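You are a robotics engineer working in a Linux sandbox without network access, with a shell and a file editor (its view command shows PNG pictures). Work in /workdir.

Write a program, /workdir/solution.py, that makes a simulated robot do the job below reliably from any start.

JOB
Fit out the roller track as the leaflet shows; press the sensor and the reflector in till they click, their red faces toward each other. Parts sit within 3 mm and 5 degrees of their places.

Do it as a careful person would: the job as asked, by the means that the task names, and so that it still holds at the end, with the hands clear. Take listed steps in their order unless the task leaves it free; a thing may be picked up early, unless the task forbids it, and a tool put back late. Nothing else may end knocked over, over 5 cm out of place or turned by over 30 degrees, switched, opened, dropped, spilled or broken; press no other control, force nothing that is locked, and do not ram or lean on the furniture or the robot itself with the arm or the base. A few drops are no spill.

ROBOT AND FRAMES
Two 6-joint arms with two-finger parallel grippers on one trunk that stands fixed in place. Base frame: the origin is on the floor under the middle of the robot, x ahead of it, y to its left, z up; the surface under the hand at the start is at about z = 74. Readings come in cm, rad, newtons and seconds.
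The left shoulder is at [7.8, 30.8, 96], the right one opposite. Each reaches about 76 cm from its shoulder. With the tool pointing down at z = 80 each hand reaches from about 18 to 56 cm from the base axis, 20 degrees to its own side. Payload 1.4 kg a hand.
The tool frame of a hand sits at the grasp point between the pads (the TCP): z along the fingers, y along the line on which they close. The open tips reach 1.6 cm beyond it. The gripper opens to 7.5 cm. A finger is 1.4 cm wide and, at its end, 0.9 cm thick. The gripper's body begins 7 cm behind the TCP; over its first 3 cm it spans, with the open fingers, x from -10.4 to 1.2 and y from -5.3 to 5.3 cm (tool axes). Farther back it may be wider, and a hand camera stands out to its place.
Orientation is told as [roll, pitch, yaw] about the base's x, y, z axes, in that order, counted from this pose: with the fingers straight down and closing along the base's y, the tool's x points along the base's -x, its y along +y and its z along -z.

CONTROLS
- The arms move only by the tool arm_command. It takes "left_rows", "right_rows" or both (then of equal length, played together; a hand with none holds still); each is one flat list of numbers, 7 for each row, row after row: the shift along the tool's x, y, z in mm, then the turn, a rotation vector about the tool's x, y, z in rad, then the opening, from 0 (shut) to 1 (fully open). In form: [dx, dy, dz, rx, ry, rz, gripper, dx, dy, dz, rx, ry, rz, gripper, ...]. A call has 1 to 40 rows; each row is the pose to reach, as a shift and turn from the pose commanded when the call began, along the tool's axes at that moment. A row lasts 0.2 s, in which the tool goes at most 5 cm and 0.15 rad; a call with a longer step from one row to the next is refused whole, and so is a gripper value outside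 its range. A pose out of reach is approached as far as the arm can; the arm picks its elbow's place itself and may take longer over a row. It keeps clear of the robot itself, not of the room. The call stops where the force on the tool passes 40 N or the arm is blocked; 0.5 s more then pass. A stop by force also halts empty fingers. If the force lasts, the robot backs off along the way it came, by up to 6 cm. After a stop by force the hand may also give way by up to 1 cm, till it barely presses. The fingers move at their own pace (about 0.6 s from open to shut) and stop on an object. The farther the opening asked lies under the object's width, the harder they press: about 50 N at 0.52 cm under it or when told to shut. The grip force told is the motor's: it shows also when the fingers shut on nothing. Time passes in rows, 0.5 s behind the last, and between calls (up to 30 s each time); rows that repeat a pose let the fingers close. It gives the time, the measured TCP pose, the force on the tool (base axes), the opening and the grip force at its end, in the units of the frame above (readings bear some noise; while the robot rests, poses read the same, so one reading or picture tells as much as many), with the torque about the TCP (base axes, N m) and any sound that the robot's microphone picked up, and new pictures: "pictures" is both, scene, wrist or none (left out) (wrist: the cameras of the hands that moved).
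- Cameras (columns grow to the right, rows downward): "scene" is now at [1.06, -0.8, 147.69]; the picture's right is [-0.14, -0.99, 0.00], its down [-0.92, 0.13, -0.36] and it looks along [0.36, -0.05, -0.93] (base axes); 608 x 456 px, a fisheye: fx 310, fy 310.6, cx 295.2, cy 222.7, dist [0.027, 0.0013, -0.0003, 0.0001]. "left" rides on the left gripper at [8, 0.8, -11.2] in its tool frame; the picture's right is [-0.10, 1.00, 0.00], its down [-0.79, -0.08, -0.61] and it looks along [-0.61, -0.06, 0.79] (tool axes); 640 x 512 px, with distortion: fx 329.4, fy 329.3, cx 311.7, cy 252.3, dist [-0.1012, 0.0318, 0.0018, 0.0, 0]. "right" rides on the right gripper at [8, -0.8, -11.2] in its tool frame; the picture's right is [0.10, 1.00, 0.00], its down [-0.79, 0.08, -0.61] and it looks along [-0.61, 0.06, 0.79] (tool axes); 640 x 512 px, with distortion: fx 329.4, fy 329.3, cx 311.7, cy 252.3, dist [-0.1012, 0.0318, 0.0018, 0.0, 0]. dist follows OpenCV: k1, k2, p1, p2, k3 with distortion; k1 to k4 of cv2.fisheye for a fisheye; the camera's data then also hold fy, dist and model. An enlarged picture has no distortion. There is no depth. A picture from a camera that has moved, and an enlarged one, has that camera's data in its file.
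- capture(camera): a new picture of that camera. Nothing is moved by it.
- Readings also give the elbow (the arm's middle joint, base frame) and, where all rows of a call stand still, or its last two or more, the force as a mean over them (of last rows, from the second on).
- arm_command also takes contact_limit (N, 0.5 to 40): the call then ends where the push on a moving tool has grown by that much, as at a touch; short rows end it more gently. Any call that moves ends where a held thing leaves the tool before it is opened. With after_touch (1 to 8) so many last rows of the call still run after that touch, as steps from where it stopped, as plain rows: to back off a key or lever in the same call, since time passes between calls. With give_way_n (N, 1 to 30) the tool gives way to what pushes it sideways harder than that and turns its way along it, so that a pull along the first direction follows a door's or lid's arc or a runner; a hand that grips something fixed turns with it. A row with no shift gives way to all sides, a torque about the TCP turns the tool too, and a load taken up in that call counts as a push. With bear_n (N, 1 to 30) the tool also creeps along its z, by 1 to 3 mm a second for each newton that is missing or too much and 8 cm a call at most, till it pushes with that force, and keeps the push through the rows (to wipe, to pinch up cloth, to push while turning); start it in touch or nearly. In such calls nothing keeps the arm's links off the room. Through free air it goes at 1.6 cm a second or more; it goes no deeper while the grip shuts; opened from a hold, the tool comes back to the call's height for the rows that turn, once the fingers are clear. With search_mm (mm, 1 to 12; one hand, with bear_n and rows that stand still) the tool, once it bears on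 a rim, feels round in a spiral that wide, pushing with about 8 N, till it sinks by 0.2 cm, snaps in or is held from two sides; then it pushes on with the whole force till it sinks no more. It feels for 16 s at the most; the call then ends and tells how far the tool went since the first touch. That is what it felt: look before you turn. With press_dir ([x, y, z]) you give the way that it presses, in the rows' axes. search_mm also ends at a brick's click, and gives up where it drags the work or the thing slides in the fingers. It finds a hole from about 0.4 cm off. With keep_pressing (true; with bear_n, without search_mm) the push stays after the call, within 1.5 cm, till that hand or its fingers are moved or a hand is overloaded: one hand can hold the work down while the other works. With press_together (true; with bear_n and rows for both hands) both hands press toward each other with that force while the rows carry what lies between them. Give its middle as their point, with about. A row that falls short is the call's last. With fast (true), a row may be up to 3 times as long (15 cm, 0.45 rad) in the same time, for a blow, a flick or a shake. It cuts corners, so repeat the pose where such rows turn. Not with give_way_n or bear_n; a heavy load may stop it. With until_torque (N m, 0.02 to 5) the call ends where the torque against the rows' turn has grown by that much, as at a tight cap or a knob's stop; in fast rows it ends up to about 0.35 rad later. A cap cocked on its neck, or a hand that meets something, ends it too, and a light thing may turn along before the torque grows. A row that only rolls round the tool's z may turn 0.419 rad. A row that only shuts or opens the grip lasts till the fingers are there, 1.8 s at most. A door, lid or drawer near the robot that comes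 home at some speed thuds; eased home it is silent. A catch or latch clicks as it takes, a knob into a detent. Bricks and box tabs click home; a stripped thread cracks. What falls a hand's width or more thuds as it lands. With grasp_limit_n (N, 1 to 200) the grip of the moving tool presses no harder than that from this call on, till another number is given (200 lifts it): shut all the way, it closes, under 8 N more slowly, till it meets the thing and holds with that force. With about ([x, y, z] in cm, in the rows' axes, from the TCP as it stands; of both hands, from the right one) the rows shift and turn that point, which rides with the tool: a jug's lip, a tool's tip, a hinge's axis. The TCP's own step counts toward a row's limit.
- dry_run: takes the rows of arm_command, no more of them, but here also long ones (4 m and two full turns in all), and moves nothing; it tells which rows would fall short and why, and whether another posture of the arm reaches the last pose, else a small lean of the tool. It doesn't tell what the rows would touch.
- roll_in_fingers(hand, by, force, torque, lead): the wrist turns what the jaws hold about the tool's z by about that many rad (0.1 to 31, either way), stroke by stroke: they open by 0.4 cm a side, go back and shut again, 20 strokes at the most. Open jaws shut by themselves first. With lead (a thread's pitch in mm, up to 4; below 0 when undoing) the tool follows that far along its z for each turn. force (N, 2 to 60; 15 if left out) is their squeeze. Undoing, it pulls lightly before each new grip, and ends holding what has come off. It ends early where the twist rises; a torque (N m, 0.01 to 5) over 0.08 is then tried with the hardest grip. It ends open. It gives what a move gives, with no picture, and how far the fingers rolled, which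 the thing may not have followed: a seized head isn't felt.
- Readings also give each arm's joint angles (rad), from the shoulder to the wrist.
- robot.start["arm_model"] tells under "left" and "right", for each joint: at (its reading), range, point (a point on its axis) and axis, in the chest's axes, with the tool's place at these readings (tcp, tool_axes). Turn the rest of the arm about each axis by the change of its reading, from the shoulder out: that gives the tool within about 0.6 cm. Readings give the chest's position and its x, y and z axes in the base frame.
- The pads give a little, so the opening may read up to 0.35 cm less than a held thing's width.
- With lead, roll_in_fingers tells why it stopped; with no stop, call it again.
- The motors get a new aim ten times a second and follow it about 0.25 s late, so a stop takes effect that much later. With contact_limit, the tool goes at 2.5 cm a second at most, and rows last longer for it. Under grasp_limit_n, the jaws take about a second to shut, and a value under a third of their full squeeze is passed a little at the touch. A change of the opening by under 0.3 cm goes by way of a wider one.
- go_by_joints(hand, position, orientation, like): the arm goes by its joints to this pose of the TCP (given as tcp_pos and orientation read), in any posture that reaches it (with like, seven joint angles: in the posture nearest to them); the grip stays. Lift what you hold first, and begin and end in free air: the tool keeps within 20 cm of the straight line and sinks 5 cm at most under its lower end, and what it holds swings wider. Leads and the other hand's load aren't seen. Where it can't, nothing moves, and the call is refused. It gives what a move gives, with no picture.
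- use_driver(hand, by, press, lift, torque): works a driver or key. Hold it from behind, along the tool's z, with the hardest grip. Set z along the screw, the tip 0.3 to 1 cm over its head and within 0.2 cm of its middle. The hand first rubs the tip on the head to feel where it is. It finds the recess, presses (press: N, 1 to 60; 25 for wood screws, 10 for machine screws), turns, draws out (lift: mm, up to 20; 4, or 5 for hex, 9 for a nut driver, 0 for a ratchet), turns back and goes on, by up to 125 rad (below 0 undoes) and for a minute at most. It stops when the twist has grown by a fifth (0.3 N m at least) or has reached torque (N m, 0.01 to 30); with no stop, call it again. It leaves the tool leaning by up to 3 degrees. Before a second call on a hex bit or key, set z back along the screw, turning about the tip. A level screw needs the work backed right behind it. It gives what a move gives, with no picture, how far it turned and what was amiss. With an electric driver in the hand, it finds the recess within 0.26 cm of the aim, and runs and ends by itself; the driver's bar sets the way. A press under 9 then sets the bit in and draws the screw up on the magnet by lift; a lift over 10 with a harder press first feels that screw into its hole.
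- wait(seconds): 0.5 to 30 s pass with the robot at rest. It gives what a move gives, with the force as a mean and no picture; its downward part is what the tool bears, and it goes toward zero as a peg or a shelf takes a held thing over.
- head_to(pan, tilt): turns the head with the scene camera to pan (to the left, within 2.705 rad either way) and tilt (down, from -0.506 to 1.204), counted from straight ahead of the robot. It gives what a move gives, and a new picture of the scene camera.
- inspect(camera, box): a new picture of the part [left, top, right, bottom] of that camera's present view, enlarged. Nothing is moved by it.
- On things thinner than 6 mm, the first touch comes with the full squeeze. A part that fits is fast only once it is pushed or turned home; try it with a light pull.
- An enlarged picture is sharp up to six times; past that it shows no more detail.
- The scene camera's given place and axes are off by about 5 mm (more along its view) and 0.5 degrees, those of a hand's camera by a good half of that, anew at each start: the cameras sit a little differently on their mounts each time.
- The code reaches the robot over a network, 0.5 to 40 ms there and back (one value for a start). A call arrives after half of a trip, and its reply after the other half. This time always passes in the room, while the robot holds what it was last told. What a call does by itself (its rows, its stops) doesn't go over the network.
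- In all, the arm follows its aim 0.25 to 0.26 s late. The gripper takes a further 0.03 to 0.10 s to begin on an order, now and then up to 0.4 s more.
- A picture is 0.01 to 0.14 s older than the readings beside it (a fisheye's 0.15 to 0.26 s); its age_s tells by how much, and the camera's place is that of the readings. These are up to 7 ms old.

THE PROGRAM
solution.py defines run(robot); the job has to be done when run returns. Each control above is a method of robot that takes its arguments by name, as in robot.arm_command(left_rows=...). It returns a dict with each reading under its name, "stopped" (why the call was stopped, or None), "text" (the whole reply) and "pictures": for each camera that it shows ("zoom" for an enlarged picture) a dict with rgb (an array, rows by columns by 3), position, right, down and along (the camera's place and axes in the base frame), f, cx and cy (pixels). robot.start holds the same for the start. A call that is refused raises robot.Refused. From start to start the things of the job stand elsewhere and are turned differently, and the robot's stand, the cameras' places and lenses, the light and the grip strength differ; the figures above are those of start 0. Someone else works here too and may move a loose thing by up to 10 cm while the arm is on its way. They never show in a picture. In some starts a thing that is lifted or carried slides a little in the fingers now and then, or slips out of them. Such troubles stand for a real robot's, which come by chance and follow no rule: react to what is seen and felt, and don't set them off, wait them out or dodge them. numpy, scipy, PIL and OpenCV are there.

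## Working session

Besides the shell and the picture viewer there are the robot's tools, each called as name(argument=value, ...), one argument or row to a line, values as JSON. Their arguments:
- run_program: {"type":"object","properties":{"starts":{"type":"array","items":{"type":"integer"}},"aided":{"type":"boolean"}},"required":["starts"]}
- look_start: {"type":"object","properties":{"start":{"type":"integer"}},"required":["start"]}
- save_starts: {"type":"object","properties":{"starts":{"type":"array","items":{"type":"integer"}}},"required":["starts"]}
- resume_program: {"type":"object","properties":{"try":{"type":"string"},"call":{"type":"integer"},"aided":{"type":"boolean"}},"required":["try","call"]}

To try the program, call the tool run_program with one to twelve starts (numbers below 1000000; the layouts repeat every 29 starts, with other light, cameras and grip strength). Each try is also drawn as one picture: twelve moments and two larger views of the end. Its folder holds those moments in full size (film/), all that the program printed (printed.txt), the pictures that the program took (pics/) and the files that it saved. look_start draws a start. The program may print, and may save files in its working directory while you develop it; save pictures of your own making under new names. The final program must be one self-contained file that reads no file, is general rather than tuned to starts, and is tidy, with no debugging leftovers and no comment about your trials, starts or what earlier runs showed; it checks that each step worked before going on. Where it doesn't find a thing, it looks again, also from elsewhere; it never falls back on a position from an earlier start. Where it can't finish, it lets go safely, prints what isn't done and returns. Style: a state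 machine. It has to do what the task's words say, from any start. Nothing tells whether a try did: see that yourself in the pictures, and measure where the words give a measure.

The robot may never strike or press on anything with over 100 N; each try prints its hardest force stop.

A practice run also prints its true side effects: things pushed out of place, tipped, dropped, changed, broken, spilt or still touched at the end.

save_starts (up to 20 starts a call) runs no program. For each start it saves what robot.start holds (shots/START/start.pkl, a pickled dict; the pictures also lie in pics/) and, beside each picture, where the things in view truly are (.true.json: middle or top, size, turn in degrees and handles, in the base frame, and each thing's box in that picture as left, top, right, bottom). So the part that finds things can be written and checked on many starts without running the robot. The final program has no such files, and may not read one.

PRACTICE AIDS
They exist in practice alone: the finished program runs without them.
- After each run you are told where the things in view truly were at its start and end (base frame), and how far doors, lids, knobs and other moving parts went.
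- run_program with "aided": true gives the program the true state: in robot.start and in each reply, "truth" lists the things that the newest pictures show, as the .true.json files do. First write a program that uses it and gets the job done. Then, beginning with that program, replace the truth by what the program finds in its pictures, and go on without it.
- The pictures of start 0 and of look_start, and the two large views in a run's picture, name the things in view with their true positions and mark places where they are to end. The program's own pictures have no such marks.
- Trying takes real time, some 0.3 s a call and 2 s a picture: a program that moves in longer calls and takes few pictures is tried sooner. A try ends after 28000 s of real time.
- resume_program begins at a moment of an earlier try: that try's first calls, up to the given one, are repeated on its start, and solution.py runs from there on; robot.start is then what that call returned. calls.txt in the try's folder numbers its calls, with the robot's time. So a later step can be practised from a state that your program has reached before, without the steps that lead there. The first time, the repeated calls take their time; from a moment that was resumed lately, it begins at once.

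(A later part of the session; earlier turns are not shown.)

```bash
cd /workdir; cat src/50_bench.py
```

```text
# ------------------------------------------------------------------------ parts and the bench

SURE = 0.29


class Kind:
    """A sort of part. Its frame has the world's axes when it sits in its place.

    entry: how far above its place it is just clear of the track. twins: turns that leave the part
    as it is. holds: ways to grip it, each (tool x, width, pad points with their costs, depths);
    a pad point lies `depth` beyond the TCP. berths: its poses in the holder strip.
    """

    def __init__(self, name, shape, paint, places, entry, twins, holds, berths=()):
        self.name, self.shape, self.paint, self.entry = name, shape, paint, entry
        self.places, self.berths = [pose(at) for at in places], berths
        self.twins = pose(axes=turn(np.array(twins) * DEG))
        self.rolls, self.clicks = name.endswith("roller"), name in ("sensor", "reflector")
        self.body = shape.solids[0].corners
        self.middle = self.body.mean(0)
        self.radius = np.linalg.norm(shape.corners - self.middle, axis=1).max()
        self.cloud = shape.points[::max(1, len(shape.points) // 300)]
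        self.rests = [np.eye(3)] if self.rolls else self.stable_attitudes()
        self.grips, self.widths, grip_costs = (np.array(column) for column in zip(*self.list_grips(holds)))
        # A pick is a turn of the part's frame and a grip. A roller may be taken from any side.
        spins = np.array([0, -7, 7, -14, 14, -20, 20, -26, 26, -32, 32] if self.rolls else [0])
        self.turns = (self.twins[:, None] @ pose(axes=turn(np.outer(spins * DEG, X)))).reshape(-1, 4, 4)
        self.pick_costs = np.add.outer(np.tile((spins / 8) ** 2, len(twins)), grip_costs)
        picks = np.transpose(np.unravel_index(np.argsort(self.pick_costs, axis=None), self.pick_costs.shape))
        self.batches = np.split(picks, [n for n in (200, 600, 1600, 4000, 9000) if n < len(picks)])

    def stable_attitudes(self):
        """The ways it can lie on a level surface; the first is upright."""
        hull, rests = ConvexHull(self.shape.corners), [np.eye(3)]
        for plane in hull.equations[np.argsort(hull.equations[:, 3] + hull.equations[:, :3] @ self.middle)[::-1]]:
            down, height = plane[:3], -(plane[:3] @ self.middle + plane[3])
            known = max(-(rest @ twin[:3, :3] @ down)[2] for rest in rests for twin in self.twins) > 0.99
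            if not known and height < 2.5 and (hull.equations @ np.r_[self.middle + height * down, 1]).max() < 1e-6:
                rests.append(Rotation.align_vectors([-Z], [down])[0].as_matrix())
        return rests

    def list_grips(self, holds):
        for forward, width, pads, depths in holds:
            upright = np.c_[forward, np.cross(-Z, forward), -Z]
            for (rank, pad), depth, pitch in itertools.product(pads, depths, span(-60, 60, 7.5) * DEG):
                grip = pose(pad, upright @ turn(Y * pitch)) @ pose(-Z * depth)
                bite = (TIP - depth) * np.cos(pitch) + 0.65 * abs(np.sin(pitch))
                if bite > 0.05 and not self.shape.holds(place(grip, finger_points(width + 0.3) + 0.35 * Z)).any():
                    yield grip, width, rank + 7 * max(0.85 - bite, 0) ** 2 + 0.8 * (depth - depths[0]) + (pitch / 0.52) ** 2
        # As a last resort the corners of the fingertips pinch a roller's axle.
        for pitch in span(7.5, 37.5, 7.5) * DEG if self.rolls else ():
            yield pose((4.38, 0, -0.3), TOOL_DOWN @ turn(Y * pitch)) @ pose((-0.7, 0, -TIP)), 0.6, 14 + (pitch / 0.4) ** 2

    def settled(self, frame):
        """The twin of a pose that has the part's z uppermost."""
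        if self.rolls:
            side = unit(np.cross(Z, frame[:3, 0]))
            return pose(frame[:3, 3], np.c_[frame[:3, 0], side, np.cross(frame[:3, 0], side)])
        return max(frame @ self.twins, key=lambda twin: round(twin[2, 2], 3))

    def offset(self, frame, goal, eye=None):
        """How far the farthest corner of the part is from where it would be at the goal; given an eye, across its sight."""
        misses = place(self.settled(frame) @ self.twins, self.body) - place(goal, self.body)
        if eye is not None:
            misses = np.cross(misses, unit(eye - place(goal, self.body)))
        return np.linalg.norm(misses, axis=-1).max(1).min()

    def sits(self, found, seat, view):
        """Whether a fit shows the part in this seat."""
        return found.merit > SURE and self.offset(found.pose, seat) < 0.55 and self.offset(found.pose, seat, view.eye) < 0.32

    def level(self, frame):
        """The nearest attitude in which the part rests on a level surface."""
        ups = np.array([rest[2] for rest in self.rests]) @ self.twins[:, :3, :3] @ frame[:3, :3].T
        up = max(ups.reshape(-1, 3), key=lambda up: up[2])
        return Rotation.align_vectors([Z], [up])[0].as_matrix() @ frame[:3, :3]

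    def lying(self, attitude, spots):
        """Poses with this attitude and the part's middle over spots on its support."""
        lift = -place(pose(axes=attitude), self.shape.corners)[:, 2].min()
        return pose(spots + Z * lift - attitude @ self.middle * (1, 1, 0), attitude)


TIP = 1.65
FINGER_STEPS = [((0.55, TIP), (-0.65, 0.7), 0.88), ((-1.2, 0.55), (-3.15, 0.85), 1.0),
                ((-2.95, -1.2), (-5.05, 0.85), 1.8), ((-4.7, -2.95), (-7.87, 0.85), 2.2), ((-7.0, -4.7), (-10.4, 0.85), 2.2)]


@functools.lru_cache(maxsize=None)
def finger_points(width):
    """Points on the edges of the space that the fingers take up, in the tool frame."""
    rows = []
    for (top, bottom), ends, thickness in FINGER_STEPS:
        sides, step = np.array([0, thickness]) + width / 2, 0.45 - 0.2 * min(bottom, 0)
        rows += [lattice(span(*ends, step), sides, [bottom]), lattice(ends, span(*sides, step), [bottom]),
                 lattice(ends, sides, span(top, bottom, step))]
    points = np.unique(np.vstack(rows).round(3), axis=0)
    return np.vstack([points, points * (1, -1, 1)])


BODY_POINTS = np.vstack([lattice(span(-10.4, 1.2, 1.5), span(-5.3, 5.3, 1.5), [-7.0]),
                         lattice([-10.4, -6.5, -2.6, 1.2], span(-5.3, 5.3, 1.8), [-8.5, -10.0]),
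                         lattice(span(6.2, 9.8, 1.2), span(-2.4, 2.4, 1.6), [-10.3, -12.0, -14.0]),
                         lattice(span(1.0, 5.0, 1.4), [-2.0, 0.0, 2.0], [-11.5])]
                        + [ring((-4.4, 0, z), 3.8, count=12) for z in span(-11, -23, 2)])

HALF_TURNS = [(0, 0, 0), (0, 0, 180), (0, 180, 0), (180, 0, 0)]
ROLLER_WIDTH = 2.2
ROLLER_HOLDS = [(-X, ROLLER_WIDTH, [(0.8 * abs(x), (x, 0, 0)) for x in span(-3.3, 3.3, 0.83)], (0.8, 0.95, 1.1, 1.25, 1.4, 1.55, 1.75))]
ROLLER_PLACES = [(0, y, 4.47) for y in NOTCHES]
BRAKE = Kind("brake roller", roller_shape("red"), "red", [ROLLER_PLACES[k] for k in (5, 2)], 1.35, HALF_TURNS[:2], ROLLER_HOLDS)
STEEL = Kind("steel roller", roller_shape("steel"), "steel", [ROLLER_PLACES[k] for k in (6, 4, 3, 1, 0)], 1.35, HALF_TURNS[:2], ROLLER_HOLDS)
GUIDE = Kind("side guide", guide_shape(), "yellow", [(x, 1.3, RAIL_TOP + 0.9) for x in (5.2, -5.2)], 1.2, HALF_TURNS,
             [(-Y, 1.6, [(0, (0, -3.2, 0)), (0.2, (0, -4.2, 0)), (0.8, (0, -5.4, 0)), (2.5, (0, -7, 0))], (1.05, 1.2, 1.35, 1.6))])
STOP = Kind("end stop", stop_shape(), "orange", [(0, STOP_SLOT, 5.75)], 2.75, HALF_TURNS[:2],
            [(-X, 0.8, [(0.5 * abs(x), (x, 0, 1.6)) for x in (0, -1.5, 1.5, -3, 3)], (0.0, 0.7, 1.3))])
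SENSOR = Kind("sensor", sensor_shape(), "blue", [(-SOCKET_X, SOCKET_Y, POST_TOP)], 1.05, HALF_TURNS[:1],
              [(way, 1.95, [(2.5 * abs(x) + 2 * (z - 2) ** 2, x * way + z * Z) for x in (0, -0.55, 0.55) for z in (2.0, 2.4, 2.8)], (0.6, 0.9, 1.2, 1.5))
               for way in (X, -X, Y, -Y)], [pose(SENSOR_HOLDER, turn(Z * yaw * DEG)) for yaw in (0, 90, 180, 270)])
REFLECTOR = Kind("reflector", reflector_shape(), "white", [(SOCKET_X, SOCKET_Y, POST_TOP)], 1.0, HALF_TURNS[:1],
                 [(way, width, [(2 * abs(x) + 2 * (z - 2.5) ** 2, x * way + z * Z) for x in shifts for z in (2.5, 3.2)], (0.3, 0.7, 1.15, 1.5, 1.8))
                  for way, width, shifts in ((X, 2.96, [0]), (-X, 2.96, [0]), (Y, 1.05, [0, -0.9, 0.9]), (-Y, 1.05, [0, -0.9, 0.9]))],
                 [pose(REFLECTOR_HOLDER, turn(Z * yaw * DEG)) for yaw in (0, 180)])
KINDS = [BRAKE, STEEL, GUIDE, STOP, SENSOR, REFLECTOR]


class Part:
    """A part on the bench. `seat` is its place in the track, once it sits there."""

    def __init__(self, kind, frame, merit):
        self.kind, self.pose, self.merit, self.seat = kind, kind.settled(frame), merit, None
        self.face_known = kind is not REFLECTOR

    @property
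    def middle(self):
        return place(self.pose, self.kind.middle[None])[0]

    @property
    def thing(self):
        return self.pose, self.kind.shape.solids

    @property
    def in_track(self):
        x, y, _ = place(self.pose, self.kind.cloud).T
        return bool(((np.abs(x) < 5.3) & (np.abs(y) < 15.3)).any())

    def overlaps(self, other):
        cores = [place(inverse(b.pose) @ a.pose, (a.kind.cloud + a.kind.middle) / 2) for a, b in ((self, other), (other, self))]
        return other.kind.shape.holds(cores[0]).mean() + self.kind.shape.holds(cores[1]).mean() > 0.05

    def covers(self, other, eye):
        """Whether, seen from the eye, this part lies mostly over the other."""
        beyond = place(self.pose, self.kind.cloud + self.kind.middle) + self.pose[:3, 3] - eye
        return other.kind.shape.solids[0].hides(local(other.pose, eye), local(other.pose, beyond)).mean() > 0.5

    def tell_face(self, view):
        """The reflector's front and back have one outline; see which of them is red."""
        both = self.pose @ pose(axes=turn([0 * Z, np.pi * Z]))
        scores = [paint_match(view, self.kind.shape, frame) for frame in both]
        if not self.face_known and abs(scores[0] - scores[1]) > 0.14:
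            self.pose, self.face_known = both[np.argmax(scores)], True


class Relief:
    """The height of everything on the bench, on a grid."""

    CELL, ORIGIN, SIZE = 0.1, np.array([-36.0, -76.0]), (860, 1570)

    def __init__(self, things, under=None):
        self.heights = np.zeros(self.SIZE, np.float32) if under is None else under.heights.copy()
        self.grown = {0: self.heights}
        for frame, solids in things:
            for solid in solids:
                cells = (place(frame, solid.corners)[:, :2] - self.ORIGIN) / self.CELL
                (a, b), (c, d) = np.clip([np.floor(cells.min(0)), np.ceil(cells.max(0)) + 1], 0, self.SIZE).astype(int)
                points = lattice(np.arange(a, c), np.arange(b, d), [0])[:, :2] * self.CELL + self.ORIGIN
                normals = solid.normals @ frame[:3, :3].T
                rise = np.where(np.abs(normals[:, 2]) < 1e-6, 1e-6, normals[:, 2])
                levels = (normals @ frame[:3, 3] - solid.offsets + 0.01 - points @ normals[:, :2].T) / rise
                top, bottom = levels[:, rise > 0].min(1), levels[:, rise < 0].max(1)
                window = self.heights[a:c, b:d]
                np.maximum(window, np.where(top > bottom, top, 0).reshape(window.shape), out=window)

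    def widened(self, margin):
        """The greatest height within about `margin` around each cell."""
        if margin not in self.grown:
            cells = round(margin / self.CELL)
            square = round(0.4 * cells)
            heights = cv2.dilate(self.heights, np.ones((2 * square + 1,) * 2, np.uint8))
            self.grown[margin] = cv2.dilate(heights, cv2.getStructuringElement(cv2.MORPH_CROSS, (3, 3)), iterations=cells - square)
        return self.grown[margin]

    def under(self, points, margin=0.0):
        return sample(self.widened(margin), ((points[..., :2] - self.ORIGIN) / self.CELL)[..., ::-1], cv2.INTER_NEAREST)

    def clearance(self, frames, points, margin):
        """For each frame, the least height of its points over the relief."""
        if not frames.size:
            return np.zeros(0)
        rows = (pose(np.r_[-self.ORIGIN, 0]) @ frames.reshape(-1, 4, 4) / self.CELL).astype(np.float32)
        x, y, z = (rows[:, k].copy() @ np.c_[points, np.ones(len(points))].T.astype(np.float32) for k in range(3))
        return (z * self.CELL - cv2.remap(self.widened(margin), y, x, cv2.INTER_NEAREST)).min(1).reshape(frames.shape[:-2])


@functools.lru_cache(maxsize=1)
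def fitted_track(seats):
    """The fixtures together with the bodies of seated parts, given as pairs of kind and position."""
    return Shape(FIXTURES.solids + [Solid(kind.body + at, smooth=kind.rolls) for kind, at in seats], step=0.4)


class Bench:
    """What is known to stand on the bench."""

    def __init__(self, leaflet, base):
        self.parts, self.leaflet, self.shoulders = [], leaflet, (base, SHOULDERS)
        self.fixed = Relief([(np.eye(4), FIXTURES.solids + PALLET + NEXT_BENCH_AND_WALL), (leaflet, LEAFLET_BULK), self.shoulders])

    def loose(self, kind=None):
        return [part for part in self.parts if part.seat is None and kind in (None, part.kind)]

    def open_places(self, kind):
        return [goal for goal in kind.places if not any(goal is part.seat for part in self.parts)]

    def missing(self, kind):
        return len(kind.places) - sum(part.kind is kind for part in self.parts)

    def things(self, *but):
        return [part.thing for part in self.parts if part not in but]

    def blockers(self, *but):
        return self.things(*but) + [(np.eye(4), TRACK_BULK), (self.leaflet, LEAFLET.solids), self.shoulders]

    def relief(self, *but):
        return Relief(self.things(*but), self.fixed)

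    def landmarks(self):
        return fitted_track(tuple((part.kind, tuple(part.seat[:3, 3])) for part in self.parts if part.seat is not None))

    def explain(self, view):
        shapes = [(np.eye(4), shape) for shape in (self.landmarks(), SEAMS, BENCH_TOP)] + [(self.leaflet, LEAFLET)]
        return view.explain(shapes, [place(self.leaflet, LEAFLET.corners), PALLET[0].corners])

    def supports(self, view, kind, fallen):
        """Sets of spots in view on which a part may lie. One that has fallen may also bridge the rails or lie on the rollers."""
        spots = lattice(span(BENCH_X[0] + 0.5, BENCH_X[1], 0.3), span(BENCH_Y[0] + 0.5, BENCH_Y[1], 0.3), [0])
        spots = spots[view.shows(spots + Z, slack=np.inf)]
        heights = self.relief(*self.loose()).under(spots, 0.4)
        spots[:, 2] = np.where((heights > 0.9) & (np.abs(spots[:, 1]) > 20) & (spots[:, 1] < 50), 0.6, heights)
        on_top = spots[(np.abs(spots[:, 0]) < 6) & (np.abs(spots[:, 1]) < 16)] * (1, 1, 0) + Z * (RAIL_TOP - 0.3)
        return [spots[heights < 1.9]] + [on_top] * bool(fallen and (kind.radius > 4 or self.parts != self.loose()))

    def find(self, view, kind, fallen=False):
        """All that looks like a part of this kind in the view, the likeliest first."""
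        circle = 2 * np.pi / (1 + (len(kind.twins) > 1 and not (fallen and kind is STOP)))
        yaws = turn(np.outer(span(0, circle, min(0.26, 0.55 / kind.radius))[:-1], Z))
        painted = np.maximum(view.paint(kind.paint), view.paint("glass") * kind.clicks)
        found = []
        for spots, rest in itertools.product(self.supports(view, kind, fallen), kind.rests if fallen else kind.rests[:1]):
            heights = place(kind.lying(rest, np.zeros(3)), kind.body)[:, 2]
            likely = spots[sample(painted, view.project(spots + Z * heights.max())[0]) > 0.65]
            for start in search(view, kind.shape, likely + Z * heights.mean(), yaws @ rest, 8 + 5 * len(kind.places), kind.middle):
                result = fit(view, kind.shape, start, resting_spread(kind, start, 0.4, 5, fallen), (5, 4, 3, 2, 2))
                found.append(Part(kind, result.pose, result.merit))
        found = distinct([part for part in found if not self.printed(part)], 0.07)[:3 + len(kind.places)]
        for part in found:
            result = fit_either(view, kind.shape, self.beliefs(part, view.eye), 800)
            part.pose, part.merit = kind.settled(result.pose), result.merit
            part.tell_face(view)
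            self.rest(part, view.eye)
        return distinct(found, 0.1)

    def printed(self, part):
        """Whether the part would lie within the leaflet, and so is only one of its pictures."""
        depth, side, _ = local(self.leaflet, part.middle)
        return depth > -0.3 and abs(side) < 21

    def beliefs(self, part, eye):
        """How a part may lie: level on what is under it, if that is flat, or else askew."""
        kind, sight = part.kind, eye - part.middle
        attitude = kind.level(part.pose)
        level = pose(part.middle - attitude @ kind.middle, attitude)
        points = place(level, np.vstack([kind.shape.corners, kind.shape.points]))
        soles = points[points[:, 2] < points[:, 2].min() + 0.05]
        beliefs = [(part.pose, resting_spread(kind, part.pose, 0.4, 4, askew=True))]
        for height in np.unique(self.fixed.under(soles).round(1))[::-1]:
            rise = height - soles[0, 2]
            if abs(rise) < 0.75 and np.mean(self.fixed.under(soles + sight / sight[2] * rise) > height - 0.1) > 0.45:
                return [(pose(sight / sight[2] * rise) @ level, spread([0.4, 0.4, 0.06], [0.5, 0.5, 4]))] + beliefs
        return beliefs

    def rest(self, part, eye):
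        """If the part seems a little in or over its support, move it along the line of sight."""
        points = place(part.pose, np.vstack([part.kind.shape.corners, part.kind.shape.points]))
        depths = self.fixed.under(points) - points[:, 2]
        depth, sight = depths[depths < 0.35].max(initial=-1), eye - part.middle
        if depth > -0.25:
            part.pose = pose(sight / sight[2] * depth) @ part.pose


def fit_part(view, kind, beliefs, tries=2400):
    """Fit a part from close by.

    The reflector's white turns dark in the hand's shadow. A guide's long edges fit anywhere along it, so its holes are sought.
    """
    view.least_paint = 0.7 * (kind is REFLECTOR)
    found = fit_either(view, kind.shape, beliefs, tries)
    if kind is GUIDE:
        slides = np.outer(span(-10.5, 10.5, 0.1), found.pose[:3, 1])
        top, darkness = 0.9 * np.sign(local(found.pose, view.eye)[2]), 0
        for hole in GUIDE_HOLES:
            core, rim = (place(found.pose, ring(hole + top * Z, radius, count=8)) + slides[:, None] for radius in (0.15, 0.55))
            inside, outside = (sample(view.tones, view.project(points)[0])[..., 0] for points in (core, rim))
            darkness += np.maximum(1 - inside.mean(1) / (outside.min(1) + 1), 0) * view.shows(rim).all(1)
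        if darkness.max() > darkness[len(slides) // 2] + 0.15:
            slid = fit_widely(view, kind.shape, pose(slides[darkness.argmax()]) @ found.pose, beliefs[0][1], tries)
            return slid if slid.merit > 0.9 * found.merit else found
    return found


def distinct(parts, least):
    """The parts with some merit, the likeliest first, without those that overlap a likelier one."""
    kept = []
    for part in sorted(parts, key=lambda part: -part.merit * min(part.kind.radius, 5) ** 0.3):
        if part.merit > least and not any(part.overlaps(other) for other in kept):
            kept.append(part)
    return kept


def resting_spread(kind, frame, shift, degrees, askew=False):
    """The doubt about a part that rests on something, given the doubt about its place and heading."""
    slope, height = (8, 0.5) if askew else (4, 0.3) if kind.rolls else (1.5, 0.15)
    if kind.rolls:
        return spread([shift, shift, height], [1, slope, degrees], kind.settled(frame)[:3, :3])
    return spread([shift, shift, height], [slope, slope, degrees])
```

```bash
cd /workdir; cat src/70_job.py
```

```text
# ----------------------------------------------------------------------------------- the job

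HEAD_POSES = [(0.0, 1.0), (0.15, 0.9), (-0.15, 1.1)]
LOOKOUTS = [(8.5, 9), (8.5, -8), (10, -43), (-2.5, 8), (-2.5, -8), (-7, -28), (18, -28), (-7, 30), (18, 32), (5, 46), (-11, 0)]
PROBES = [0.0, 0.0, 0.15, -0.15, 0.0, 0.3, -0.3]
ALONG_PADS = np.array([1, 0, 1, 0, 1, 0])


class GiveUp(Exception):
    """The job cannot be finished."""


class Job:
    """The state machine. Every state is a method that returns the next state."""

    def __init__(self, robot):
        self.robot, self.head = robot, Head(robot)
        self.arms = [Arm(robot, side) for side in ("left", "right")]
        self.bench = self.planner = self.move = None
        self.hints, self.ghosts, self.fallen, self.verified = [], [], set(), set()
        self.setbacks, self.attempts = collections.Counter(), collections.Counter()

    def setback(self, what, most):
        """Count a thing that went wrong, and give up if it keeps happening."""
        self.setbacks[what] += 1
        if self.setbacks[what] > most:
            raise GiveUp(what)
        print(f"Setback: {what}.")
        LOG.text("SETBACK", what)  # DEV

    def allow(self, what, most):
        """Tells whether a precaution may be taken once more."""
        self.setbacks[what] += 1
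        LOG.text("PRECAUTION", what)  # DEV
        return self.setbacks[what] <= most

    # ---- moving

    def carried(self, arm):
        return [] if arm.held is None else [self.move.part]

    def route(self, arm, joints):
        """Move an arm through free air to a posture. Tells whether it got there."""
        carried = self.carried(arm)
        load = place(arm.held, carried[0].kind.cloud[::3]) if carried else np.zeros((0, 3))
        legs = plan_route(arm, joints, self.bench.relief(*carried), load)
        return legs is not None and all(arm.play(arm.path(leg, 0.7 if carried else 1.0)) for leg in legs)

    def park(self, arm):
        """Fold an arm away. Tells whether it is out of the way."""
        return np.abs(arm.joints - arm.PARKED).max() < 0.2 or self.route(arm, arm.PARKED) or self.route(arm, arm.PARKED)

    def travel(self, arm, tool):
        """Bring a hand to a pose, with the other arm out of the way. Tells whether it got there."""
        if not all(self.park(other) for other in self.arms if other is not arm):
            raise GiveUp("an arm cannot get out of the other's way")
        arm.trim = np.eye(4)
        joints, room = arm.solve(tool)
        return room > 0 and self.route(arm, joints)

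    def tool_at_target(self):
        """The tool's pose that brings the held part to its target. A roller need not be spun for it.

        Later attempts probe what the camera judges worst: a guide's heading, and how other parts sit along the pads.
        """
        move, arm, frame = self.move, self.move.arm, self.move.target
        probe = PROBES[self.attempts[move.part] % len(PROBES)]
        if move.part.kind is GUIDE:
            return frame @ pose(GUIDE_HOLES[0], turn(Z * probe / 12)) @ pose(-GUIDE_HOLES[0]) @ inverse(arm.held)
        if move.part.kind.rolls:
            here = arm.tool @ arm.held
            frame = pose(frame[:3, 3], Rotation.align_vectors([frame[:3, 0]], [here[:3, 0]])[0].as_matrix() @ here[:3, :3])
        return pose(probe * np.cross(Z, arm.tool[:3, 1])) @ frame @ inverse(arm.held)

    # ---- seeing

    def look(self, arm, touching=False):
        """A view from the hand. The arm finds its own place from the fixtures in it, or else from the seated parts."""
        carried, doubt = self.carried(arm), levered(1.5 * arm.doubt(), -arm.tool[:3, 3])
        for landmarks in (FIXTURES, self.bench.landmarks()):
            view = arm.look()
            if not arm.sightings:
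                arm.find_mount(view)
            load = [(arm.tool @ arm.held, part.kind.shape.solids) for part in carried]
            view.block([arm.hand(), self.bench.shoulders] + load + self.bench.things(*carried))
            found = fit_widely(view, landmarks, np.eye(4), doubt, *((4000, 5) if len(arm.sightings) < 4 else (600, 2)))
            LOG.fit("locate", view, landmarks, found)  # DEV
            view.anchored = found.edges > 0.42 and found.share > 0.04
            if view.anchored or found.share < 0.01:
                break
        if view.anchored:
            tool = inverse(found.pose) @ arm.tool
            if not touching:
                arm.learn(tool, levered(found.covariance, tool[:3, 3]))
            arm.anchor(tool)
            view.camera = arm.tool @ arm.mount
        return view

    def look_at(self, point, *details):
        """The arm that has gone to look at a point and its view, or twice None."""
        arm, tool = self.planner.viewpoint(point, *details)
        if arm:
            arm.opening = FULL_OPENING
        return (arm, self.look(arm)) if arm and self.travel(arm, tool) else (None, None)

    def measure(self, arm, view, part, seat=None, tries=2400):
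        """Fit a part where it is believed to lie, or in a seat. The pale rails must not pass for the reflector."""
        view.block([arm.hand()] + self.bench.blockers(part))
        if part.kind is REFLECTOR and seat is None and view.anchored:
            self.bench.explain(view)
        beliefs = [(seat, spread(0.08, 0.5))] if seat is not None else []
        beliefs += self.bench.beliefs(part, view.eye)
        extra = 0 if view.anchored else levered(arm.doubt(), part.pose[:3, 3] - arm.tool[:3, 3])
        found = fit_part(view, part.kind, [(frame, doubt + extra) for frame, doubt in beliefs], tries)
        LOG.fit("part " + part.kind.name, view, part.kind.shape, found)  # DEV
        return found

    def second_look(self, part, seat=None):
        """A view of a part from another side and its fit in it, if an arm gets there. Seen edge-on, the stop tells little."""
        arm, view = self.look_at(part.middle, part, part.pose[:3, 1] * (part.kind is STOP))
        return arm and (view, self.measure(arm, view, part, seat))

    def measure_held(self, touching=False):
        """See how the part sits in the hand, and the hand over the track. Tells whether both showed."""
        move, arm, kind = self.move, self.move.arm, self.move.part.kind
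        view = self.look(arm, touching).block([arm.hand()] + self.bench.blockers(move.part))
        firm, slid = spread([0.25, 0.06, 0.2], [0.8, 1.5, 0.8], arm.tool[:3, :3]), spread([0.7, 0.1, 0.5], [2, 11, 2], arm.tool[:3, :3])
        beliefs = [(arm.tool @ held, levered(doubt, arm.tool[:3, :3] @ held[:3, 3])) for held, doubt in ((move.gripped, firm), (arm.held, slid))]
        found = fit_part(view, kind, beliefs, 3600)
        LOG.fit("held " + kind.name, view, kind.shape, found)  # DEV
        if found.merit > SURE:
            arm.held = inverse(arm.tool) @ found.pose
            if kind.offset(found.pose, kind.settled(beliefs[0][0])) > 0.5:
                move.gripped = arm.held
        return found.merit > SURE and (view.anchored or move.seat is None)

    def take_in(self, view):
        """Add the missing parts that a view shows. What only may be one is noted for a closer look."""
        for thorough in (False, True):
            self.bench.explain(view)
            kinds = [kind for kind in KINDS if self.bench.missing(kind) and not (thorough and kind in self.fallen)]
            found = [part for kind in kinds for part in self.bench.find(view, kind, thorough or kind in self.fallen)]
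            for part in found:
                part.merit *= 0.7 ** sum(ghost.kind is part.kind and part.kind.offset(part.pose, ghost.pose) < 0.8 for ghost in self.ghosts)
            for part in distinct(found, 0.16):
                if self.bench.missing(part.kind) and not any(part.overlaps(other) for other in self.bench.parts):
                    doubts = (thorough or part.kind in self.fallen) + 2 * any(part.covers(other, view.eye) for other in self.bench.loose())
                    if part.merit > SURE * 1.25**doubts:
                        self.bench.parts.append(part)
                    else:
                        self.hints.append(part.middle)
        LOG.parts("survey", view, self.bench.parts)  # DEV

    def lose(self, part, what, most):
        """Forget a part that is not where it should be, and go to find it."""
        self.bench.parts.remove(part)
        self.hints = [part.middle]
        self.fallen.add(part.kind)
        self.setback(f"the {part.kind.name} {what}", most)
        return self.survey

    def disbelieve(self, part):
        """Nothing is where the part was seen, so what showed there counts for less from now on."""
        self.ghosts.append(part)
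        return self.lose(part, "is not where it was seen", 6)

    # ---- states: getting to know the bench

    def find_track(self):
        for arm in self.arms:
            arm.play(arm.path([arm.aim, arm.PARKED]))
        for pan, tilt in HEAD_POSES:
            self.head.base = np.eye(4)
            track = self.head.find_track(self.head.point(pan, tilt))
            leaflet = None if track is None else self.head.find_leaflet()
            if leaflet is not None:
                self.bench = Bench(leaflet, inverse(track))
                self.planner = Planner(self.bench, self.arms)
                for arm in self.arms:
                    arm.base = inverse(track)
                return self.survey
        raise GiveUp("the track and its leaflet were not found")

    def survey(self):
        """Find the loose parts with the head's camera."""
        for arm in self.arms:
            self.park(arm)
        self.hints += [part.middle for part in self.bench.loose()]
        self.bench.parts[:] = [part for part in self.bench.parts if part.seat is not None]
        self.head.point(*HEAD_POSES[0])
        self.take_in(self.head.overview(self.bench.things()).block(self.bench.blockers()))
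        return self.calibrate

    def calibrate(self):
        for arm in self.arms:
            toward = np.clip(arm.shoulder[1], -20, 20) / 20
            for x, y, z, yaw, pitch in ((-2, 12, 18, 0, 8), (-1, -6, 15, 45, 20), (0, 22, 15, -50, 0), (-3, 4, 14, -70, 12), (-4, 0, 20, 0, 15)):
                if len(arm.sightings) < 4:
                    at = np.array([x, y * toward, z])
                    heading = np.arctan2(*(at - arm.shoulder)[1::-1])
                    axes = turn(Z * heading) @ turn(-Y * pitch * DEG) @ turn(Z * yaw * toward * DEG) @ TOOL_DOWN
                    if self.travel(arm, pose(at, axes)):
                        view = self.look(arm)
                        arm.tint = view.measure_tint(arm.tint) if view.anchored and not yaw else arm.tint
            if len(arm.sightings) < 2:
                raise GiveUp(f"the {arm.side} hand's camera does not find the track")
        return self.look_around

    def look_around(self):
        """Look with the hands' cameras for the parts that the head did not see."""
        lookouts, seen = [np.array([x, y, 1.5]) for x, y in LOOKOUTS], []
        while any(map(self.bench.missing, KINDS)) and lookouts and len(seen) < 18:
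            point = self.hints.pop(0) if self.hints else lookouts.pop(0)
            if not any(np.linalg.norm(point - other) < 2.5 for other in seen + [part.middle for part in self.bench.loose()]):
                seen.append(point)
                arm, view = self.look_at(point)
                if arm:
                    self.take_in(view.block([arm.hand()] + self.bench.blockers()))
        self.hints = []
        return self.choose

    def tell_face(self):
        """Find out which side of the reflector is the red one."""
        part = self.bench.loose(REFLECTOR)[0]
        if not self.allow("look at the reflector", 8):
            raise GiveUp("the reflector's red face does not show")
        if self.setbacks["look at the reflector"] == 4 and (move := self.planner.aside(part)):
            self.move = move
            return self.approach
        arm, view = self.look_at(part.middle + 0.4 * part.pose[:3, 2], part, part.pose[:3, 0])
        if arm:
            found = self.measure(arm, view, part)
            if found.merit < SURE / 2:
                return self.lose(part, "is not where it was seen", 4)
            part.pose = part.kind.settled(found.pose)
            part.tell_face(view)
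        return self.choose

    # ---- states: moving one part

    def choose(self):
        kind = next((kind for kind in KINDS if self.bench.open_places(kind)), None)
        kind = next((kind for kind in KINDS if self.bench.open_places(kind) and kind not in LOG.skip), None)  # DEV
        if kind in (GUIDE, STOP, None) and kind not in self.verified:
            self.verified.add(kind)
            return self.verify
        if kind is None:
            return self.finish
        if not self.bench.loose(kind):
            self.setback(f"a {kind.name} is missing", 1)
            return self.survey
        self.move = self.planner.next_move(kind)
        if self.move is None:
            self.setback(f"no {kind.name} can be gripped", 1)
            return self.survey
        if self.move.seat is not None and not self.move.part.face_known:
            return self.tell_face
        if not self.allow("moves", 45):
            raise GiveUp("too many moves were needed")
        LOG.move(self.move)  # DEV
        return self.approach

    def approach(self):
        """Hover over the part and see whether it and its neighbours lie as they did."""
        move, arm, part = self.move, self.move.arm, self.move.part
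        arm.opening = move.width + 2 * move.gap
        if not any(self.travel(arm, move.over_source(height)) for height in (7, 5, 3.5)):
            self.planner.failed.append(move.over_source(0))
            self.setback(f"the hand does not get to the {part.kind.name}", 5)
            return self.choose
        view = self.look(arm)
        if not self.aim_at_part(view):
            return self.seek
        for other in self.bench.loose():
            if other is not part and np.linalg.norm(other.middle - part.middle) < 12 + other.kind.radius:
                found = self.measure(arm, view, other, tries=600)
                if found.merit > 1.3 * SURE and found.share > 0.7 and view.anchored:
                    other.pose = other.kind.settled(found.pose)
                elif found.merit < 0.1 and found.share > 0.8 and self.allow("survey for a neighbour", 3):
                    return self.survey
        tools = (part.pose @ move.turn @ move.grip)[None]
        cost, room = grip_costs(arm, tools, np.array([move.width]), self.bench.relief(part))
        if (np.isinf(cost[0]) or room[0] < min(move.gap, 0.5)) and self.allow(("new grip", part), 1):
            return self.choose
        if move.target is not None:
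            move.gap = room[0] or move.gap
        return self.grasp

    def aim_at_part(self, view):
        """Set the move's source by a view from close by. Tells whether the part is there."""
        move, part = self.move, self.move.part
        found = self.measure(move.arm, view, part)
        if found.merit < SURE * 0.7 ** self.setbacks["seek", part]:
            return False
        move.source = part.kind.settled(found.pose) @ move.turn
        if view.anchored or part.kind.offset(found.pose, part.pose) > 1:
            part.pose = part.kind.settled(found.pose)
            self.bench.rest(part, view.eye)
        return True

    def seek(self):
        """The part does not show from over it. See from another side whether it is there."""
        part = self.move.part
        _, found = self.allow(("seek", part), 2) and self.second_look(part) or (None, None)
        if found and found.merit > SURE:
            part.pose = part.kind.settled(found.pose)
            self.planner.failed.append(self.move.over_source(0))
            return self.choose
        return self.disbelieve(part)

    def grasp(self):
        move, arm, part = self.move, self.move.arm, self.move.part
        arm.opening = move.width + 2 * move.gap
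        arm.glide(move.over_source(3.0), 0.8)
        before = move.source
        if not self.aim_at_part(self.look(arm)):
            return self.seek
        if part.kind.offset(move.source, part.kind.settled(before)) > 0.8 and self.allow("look again", 6):
            return self.choose
        tool, empty = move.over_source(0), False
        arm.lower(move.over_source(1.2), 0.6, move.way)
        arm.lower(tool, 0.3, move.way)
        LOG.note("at grip", gap(tool, arm.tool))  # DEV
        if gap(tool, arm.tool)[2] > -0.3:
            arm.set_opening(0)
            if move.target is not None and abs(arm.reading("width") + 0.12 - move.width) < 0.35:
                planned = inverse(move.grip)
                arm.held = move.gripped = nudged(planned, gap(inverse(arm.tool) @ move.source, planned) * ALONG_PADS)
                part.seat = None
                return self.carry
            empty = arm.reading("width") < 0.2 and move.width > 1
            arm.set_opening(move.width + 2 * move.gap)
        arm.shift(np.r_[4.5 * move.way, 0, 0, 0])
        if move.target is None:
            return self.survey
        self.planner.failed.append(tool)
        if empty:
            return self.disbelieve(part)
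        self.setback(f"the grip on the {part.kind.name} missed", 6)
        return self.choose

    def carry(self):
        move, arm = self.move, self.move.arm
        arm.glide(raised(arm.tool, 2.5), 0.4)
        while not any(self.travel(arm, raised(move.target @ inverse(arm.held), max(move.entry, 0.5) + height)) for height in (2.0, 1.2, 0.5)):
            self.setback(f"there is no way to carry the {move.part.kind.name}", 3)
            self.planner.failed += [move.over_source(0)] * 3
            move.target, move.seat, move.entry, move.release_gap = move.source, None, 0.0, move.gap
        return self.align

    def align(self):
        """Bring the part to just above where it goes in."""
        move, arm = self.move, self.move.arm
        for height, stride in ((0.9, 0.45), (0.1, 0.2)):
            if not self.measure_held():
                self.setback(f"the {move.part.kind.name} is hard to see in the hand", 8)
            over = raised(self.tool_at_target(), move.entry + height)
            LOG.note("align", gap(over, arm.tool))  # DEV
            if gap(over, arm.tool)[2] > -2 * stride:
                arm.glide(raised(over, 2.5 * stride), 0.3)
            arm.lower(over, stride)
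        LOG.note("at entry", gap(over, arm.tool))  # DEV
        return self.insert if move.entry else self.set_down

    def set_down(self):
        self.move.arm.lower(raised(self.tool_at_target(), -0.25), 0.2)
        return self.release

    def insert(self):
        """Lower the part. If it lands on the rim, rub it round there lightly.

        A guide's far hole is out of sight, so the guide is swivelled about its near pin.
        """
        move, arm, kind = self.move, self.move.arm, self.move.part.kind
        tool, arm.heard = self.tool_at_target(), ""
        for radius in (None, 0.35, 0.55):
            if radius and gap(tool, arm.tool)[2] < -0.3 and "snap" not in arm.heard:
                arm.rise(-arm.lag()[2] - 0.3, 0.3)
                arm.wiggle(radius)
            arm.lower(tool, 0.3)
            LOG.note("inserted", gap(tool, arm.tool))  # DEV
        if "snap" in arm.heard:
            return self.release
        arm.lower(raised(tool, -0.25), 0.3)
        if kind is GUIDE:
            arm.swivel(place(move.target, GUIDE_HOLES)[0], 4 * DEG)
        seen = self.measure_held(touching=True)
        LOG.note("seen", gap(move.target, arm.tool @ arm.held))  # DEV
        if kind.offset(arm.tool @ arm.held, move.target) < 0.6 * move.entry or (not seen and gap(tool, arm.tool)[2] > -0.3):
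            return self.press if kind.clicks and move.seat is not None else self.release
        return self.back_out

    def press(self):
        """Push harder step by step, till the part clicks."""
        arm = self.move.arm
        for stage in range(7):
            if "snap" in arm.heard:
                return self.release
            if stage == 4:
                arm.wiggle(0.15, turns=2)
            arm.rise(-0.6, 0.15)
        pressed = arm.tool
        arm.rise(-arm.lag()[2] + 1.4, 0.3)
        LOG.note("pulled", gap(arm.tool, pressed))  # DEV
        fast = "snap" in arm.heard or gap(arm.tool, pressed)[2] < 0.7
        return self.release if fast else self.back_out

    def back_out(self):
        move, arm = self.move, self.move.arm
        height = move.entry + 1.8 + gap(move.target, arm.tool @ arm.held)[2]
        arm.shift(np.r_[-arm.lag()[:2] * 0.7, height - arm.lag()[2], 0, 0, 0], 0.4)
        self.attempts[move.part] += 1
        self.setback(f"the {move.part.kind.name} did not go in", 16)
        return self.align

    def release(self):
        move, arm, part = self.move, self.move.arm, self.move.part
        arm.shift(-0.8 * arm.lag(), 0.3)
        part.pose, arm.held = part.kind.settled(move.target), None
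        arm.set_opening(move.width + 2 * move.release_gap)
        arm.glide(raised(arm.tool, 5.5), 0.45)
        return self.check

    def check(self):
        """See whether the part has stayed where it was put."""
        move, arm, part = self.move, self.move.arm, self.move.part
        view = self.look(arm)
        expected = part.pose if move.entry else None
        found = self.measure(arm, view, part, expected)
        fast = part.kind.clicks and move.seat is not None
        if found.merit < SURE or (part.kind is STOP and not STOP.sits(found, part.pose, view)):
            view, found = self.second_look(part, expected) or (view, found)
        if found.merit < SURE and not fast:
            return self.lose(part, "is not where it was put", 4)
        LOG.note("placed", gap(part.pose, part.kind.settled(found.pose)))  # DEV
        if move.seat is not None and (fast or part.kind.sits(found, move.seat, view)):
            part.pose, part.seat, self.attempts[part] = move.seat, move.seat, 0
            return self.choose
        if view.anchored:
            part.pose = part.kind.settled(found.pose)
        self.attempts[part] = 0 if move.seat is None else self.attempts[part] + 1
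        if move.seat is not None:
            self.setback(f"the {part.kind.name} does not sit right", 6)
        return self.choose

    def recover(self):
        self.move.part.pose = pose(np.r_[self.move.arm.tool[:2, 3], 3.0])
        return self.lose(self.move.part, "slipped out of the fingers", 8)

    # ---- states: ending

    def verify(self):
        """With the hands clear, see that what has been fitted still sits in its place."""
        for arm in self.arms:
            self.park(arm)
        self.head.point(*HEAD_POSES[0])
        overview = self.head.overview(self.bench.things())
        for part in [part for part in self.bench.parts if part.seat is not None and not part.kind.clicks]:
            found = fit(overview.block(self.bench.blockers(part)), part.kind.shape, part.pose, spread(0.15, 1.5), (4, 3, 2, 2))
            LOG.fit("verify " + part.kind.name, overview, part.kind.shape, found)  # DEV
            if found.merit < 1.3 * SURE or not part.kind.sits(found, part.seat, overview):
                view, found = self.second_look(part, part.seat) or (overview, found)
                if not part.kind.sits(found, part.seat, view):
                    self.verified.clear()
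                    if found.merit < SURE:
                        return self.lose(part, "has left its place", 3)
                    part.pose, part.seat = part.kind.settled(found.pose), None
                    self.setback(f"the {part.kind.name} has left its place", 3)
        return self.choose

    def give_up(self):
        """Put a held part back where it was taken from."""
        for arm in self.arms:
            if arm.held is not None:
                tool, arm.trim = self.move.source @ inverse(arm.held), np.eye(4)
                if not self.travel(arm, raised(tool, 2.0)):
                    tool = raised(arm.tool, -arm.tool[2, 3])
                arm.lower(tool, 0.6)
                arm.held = None
                arm.set_opening(self.move.width + 2 * self.move.gap)
                arm.rise(5.0)
        return self.finish

    def finish(self):
        if self.bench:
            for arm in self.arms:
                self.park(arm)
        counts = [(len(self.bench.open_places(kind) if self.bench else kind.places), kind.name) for kind in KINDS]
        undone = ", ".join(f"{count} x {name}" for count, name in counts if count)
        print(f"Not fitted: {undone}." if undone else "The roller track is fitted out.")

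    def work(self, state):
        while state:
            LOG.state(self, state)  # DEV
            try:
                state = state()
            except Dropped:
                state = self.finish if state == self.give_up else self.recover
            except (GiveUp, self.robot.Refused) as reason:
                print(f"Giving up: {reason}.")
                LOG.text("GIVE UP", reason)  # DEV
                state = None if state == self.finish else self.finish if state == self.give_up else self.give_up


def run(robot):
    job = Job(robot)
    job.work(job.find_track)
```

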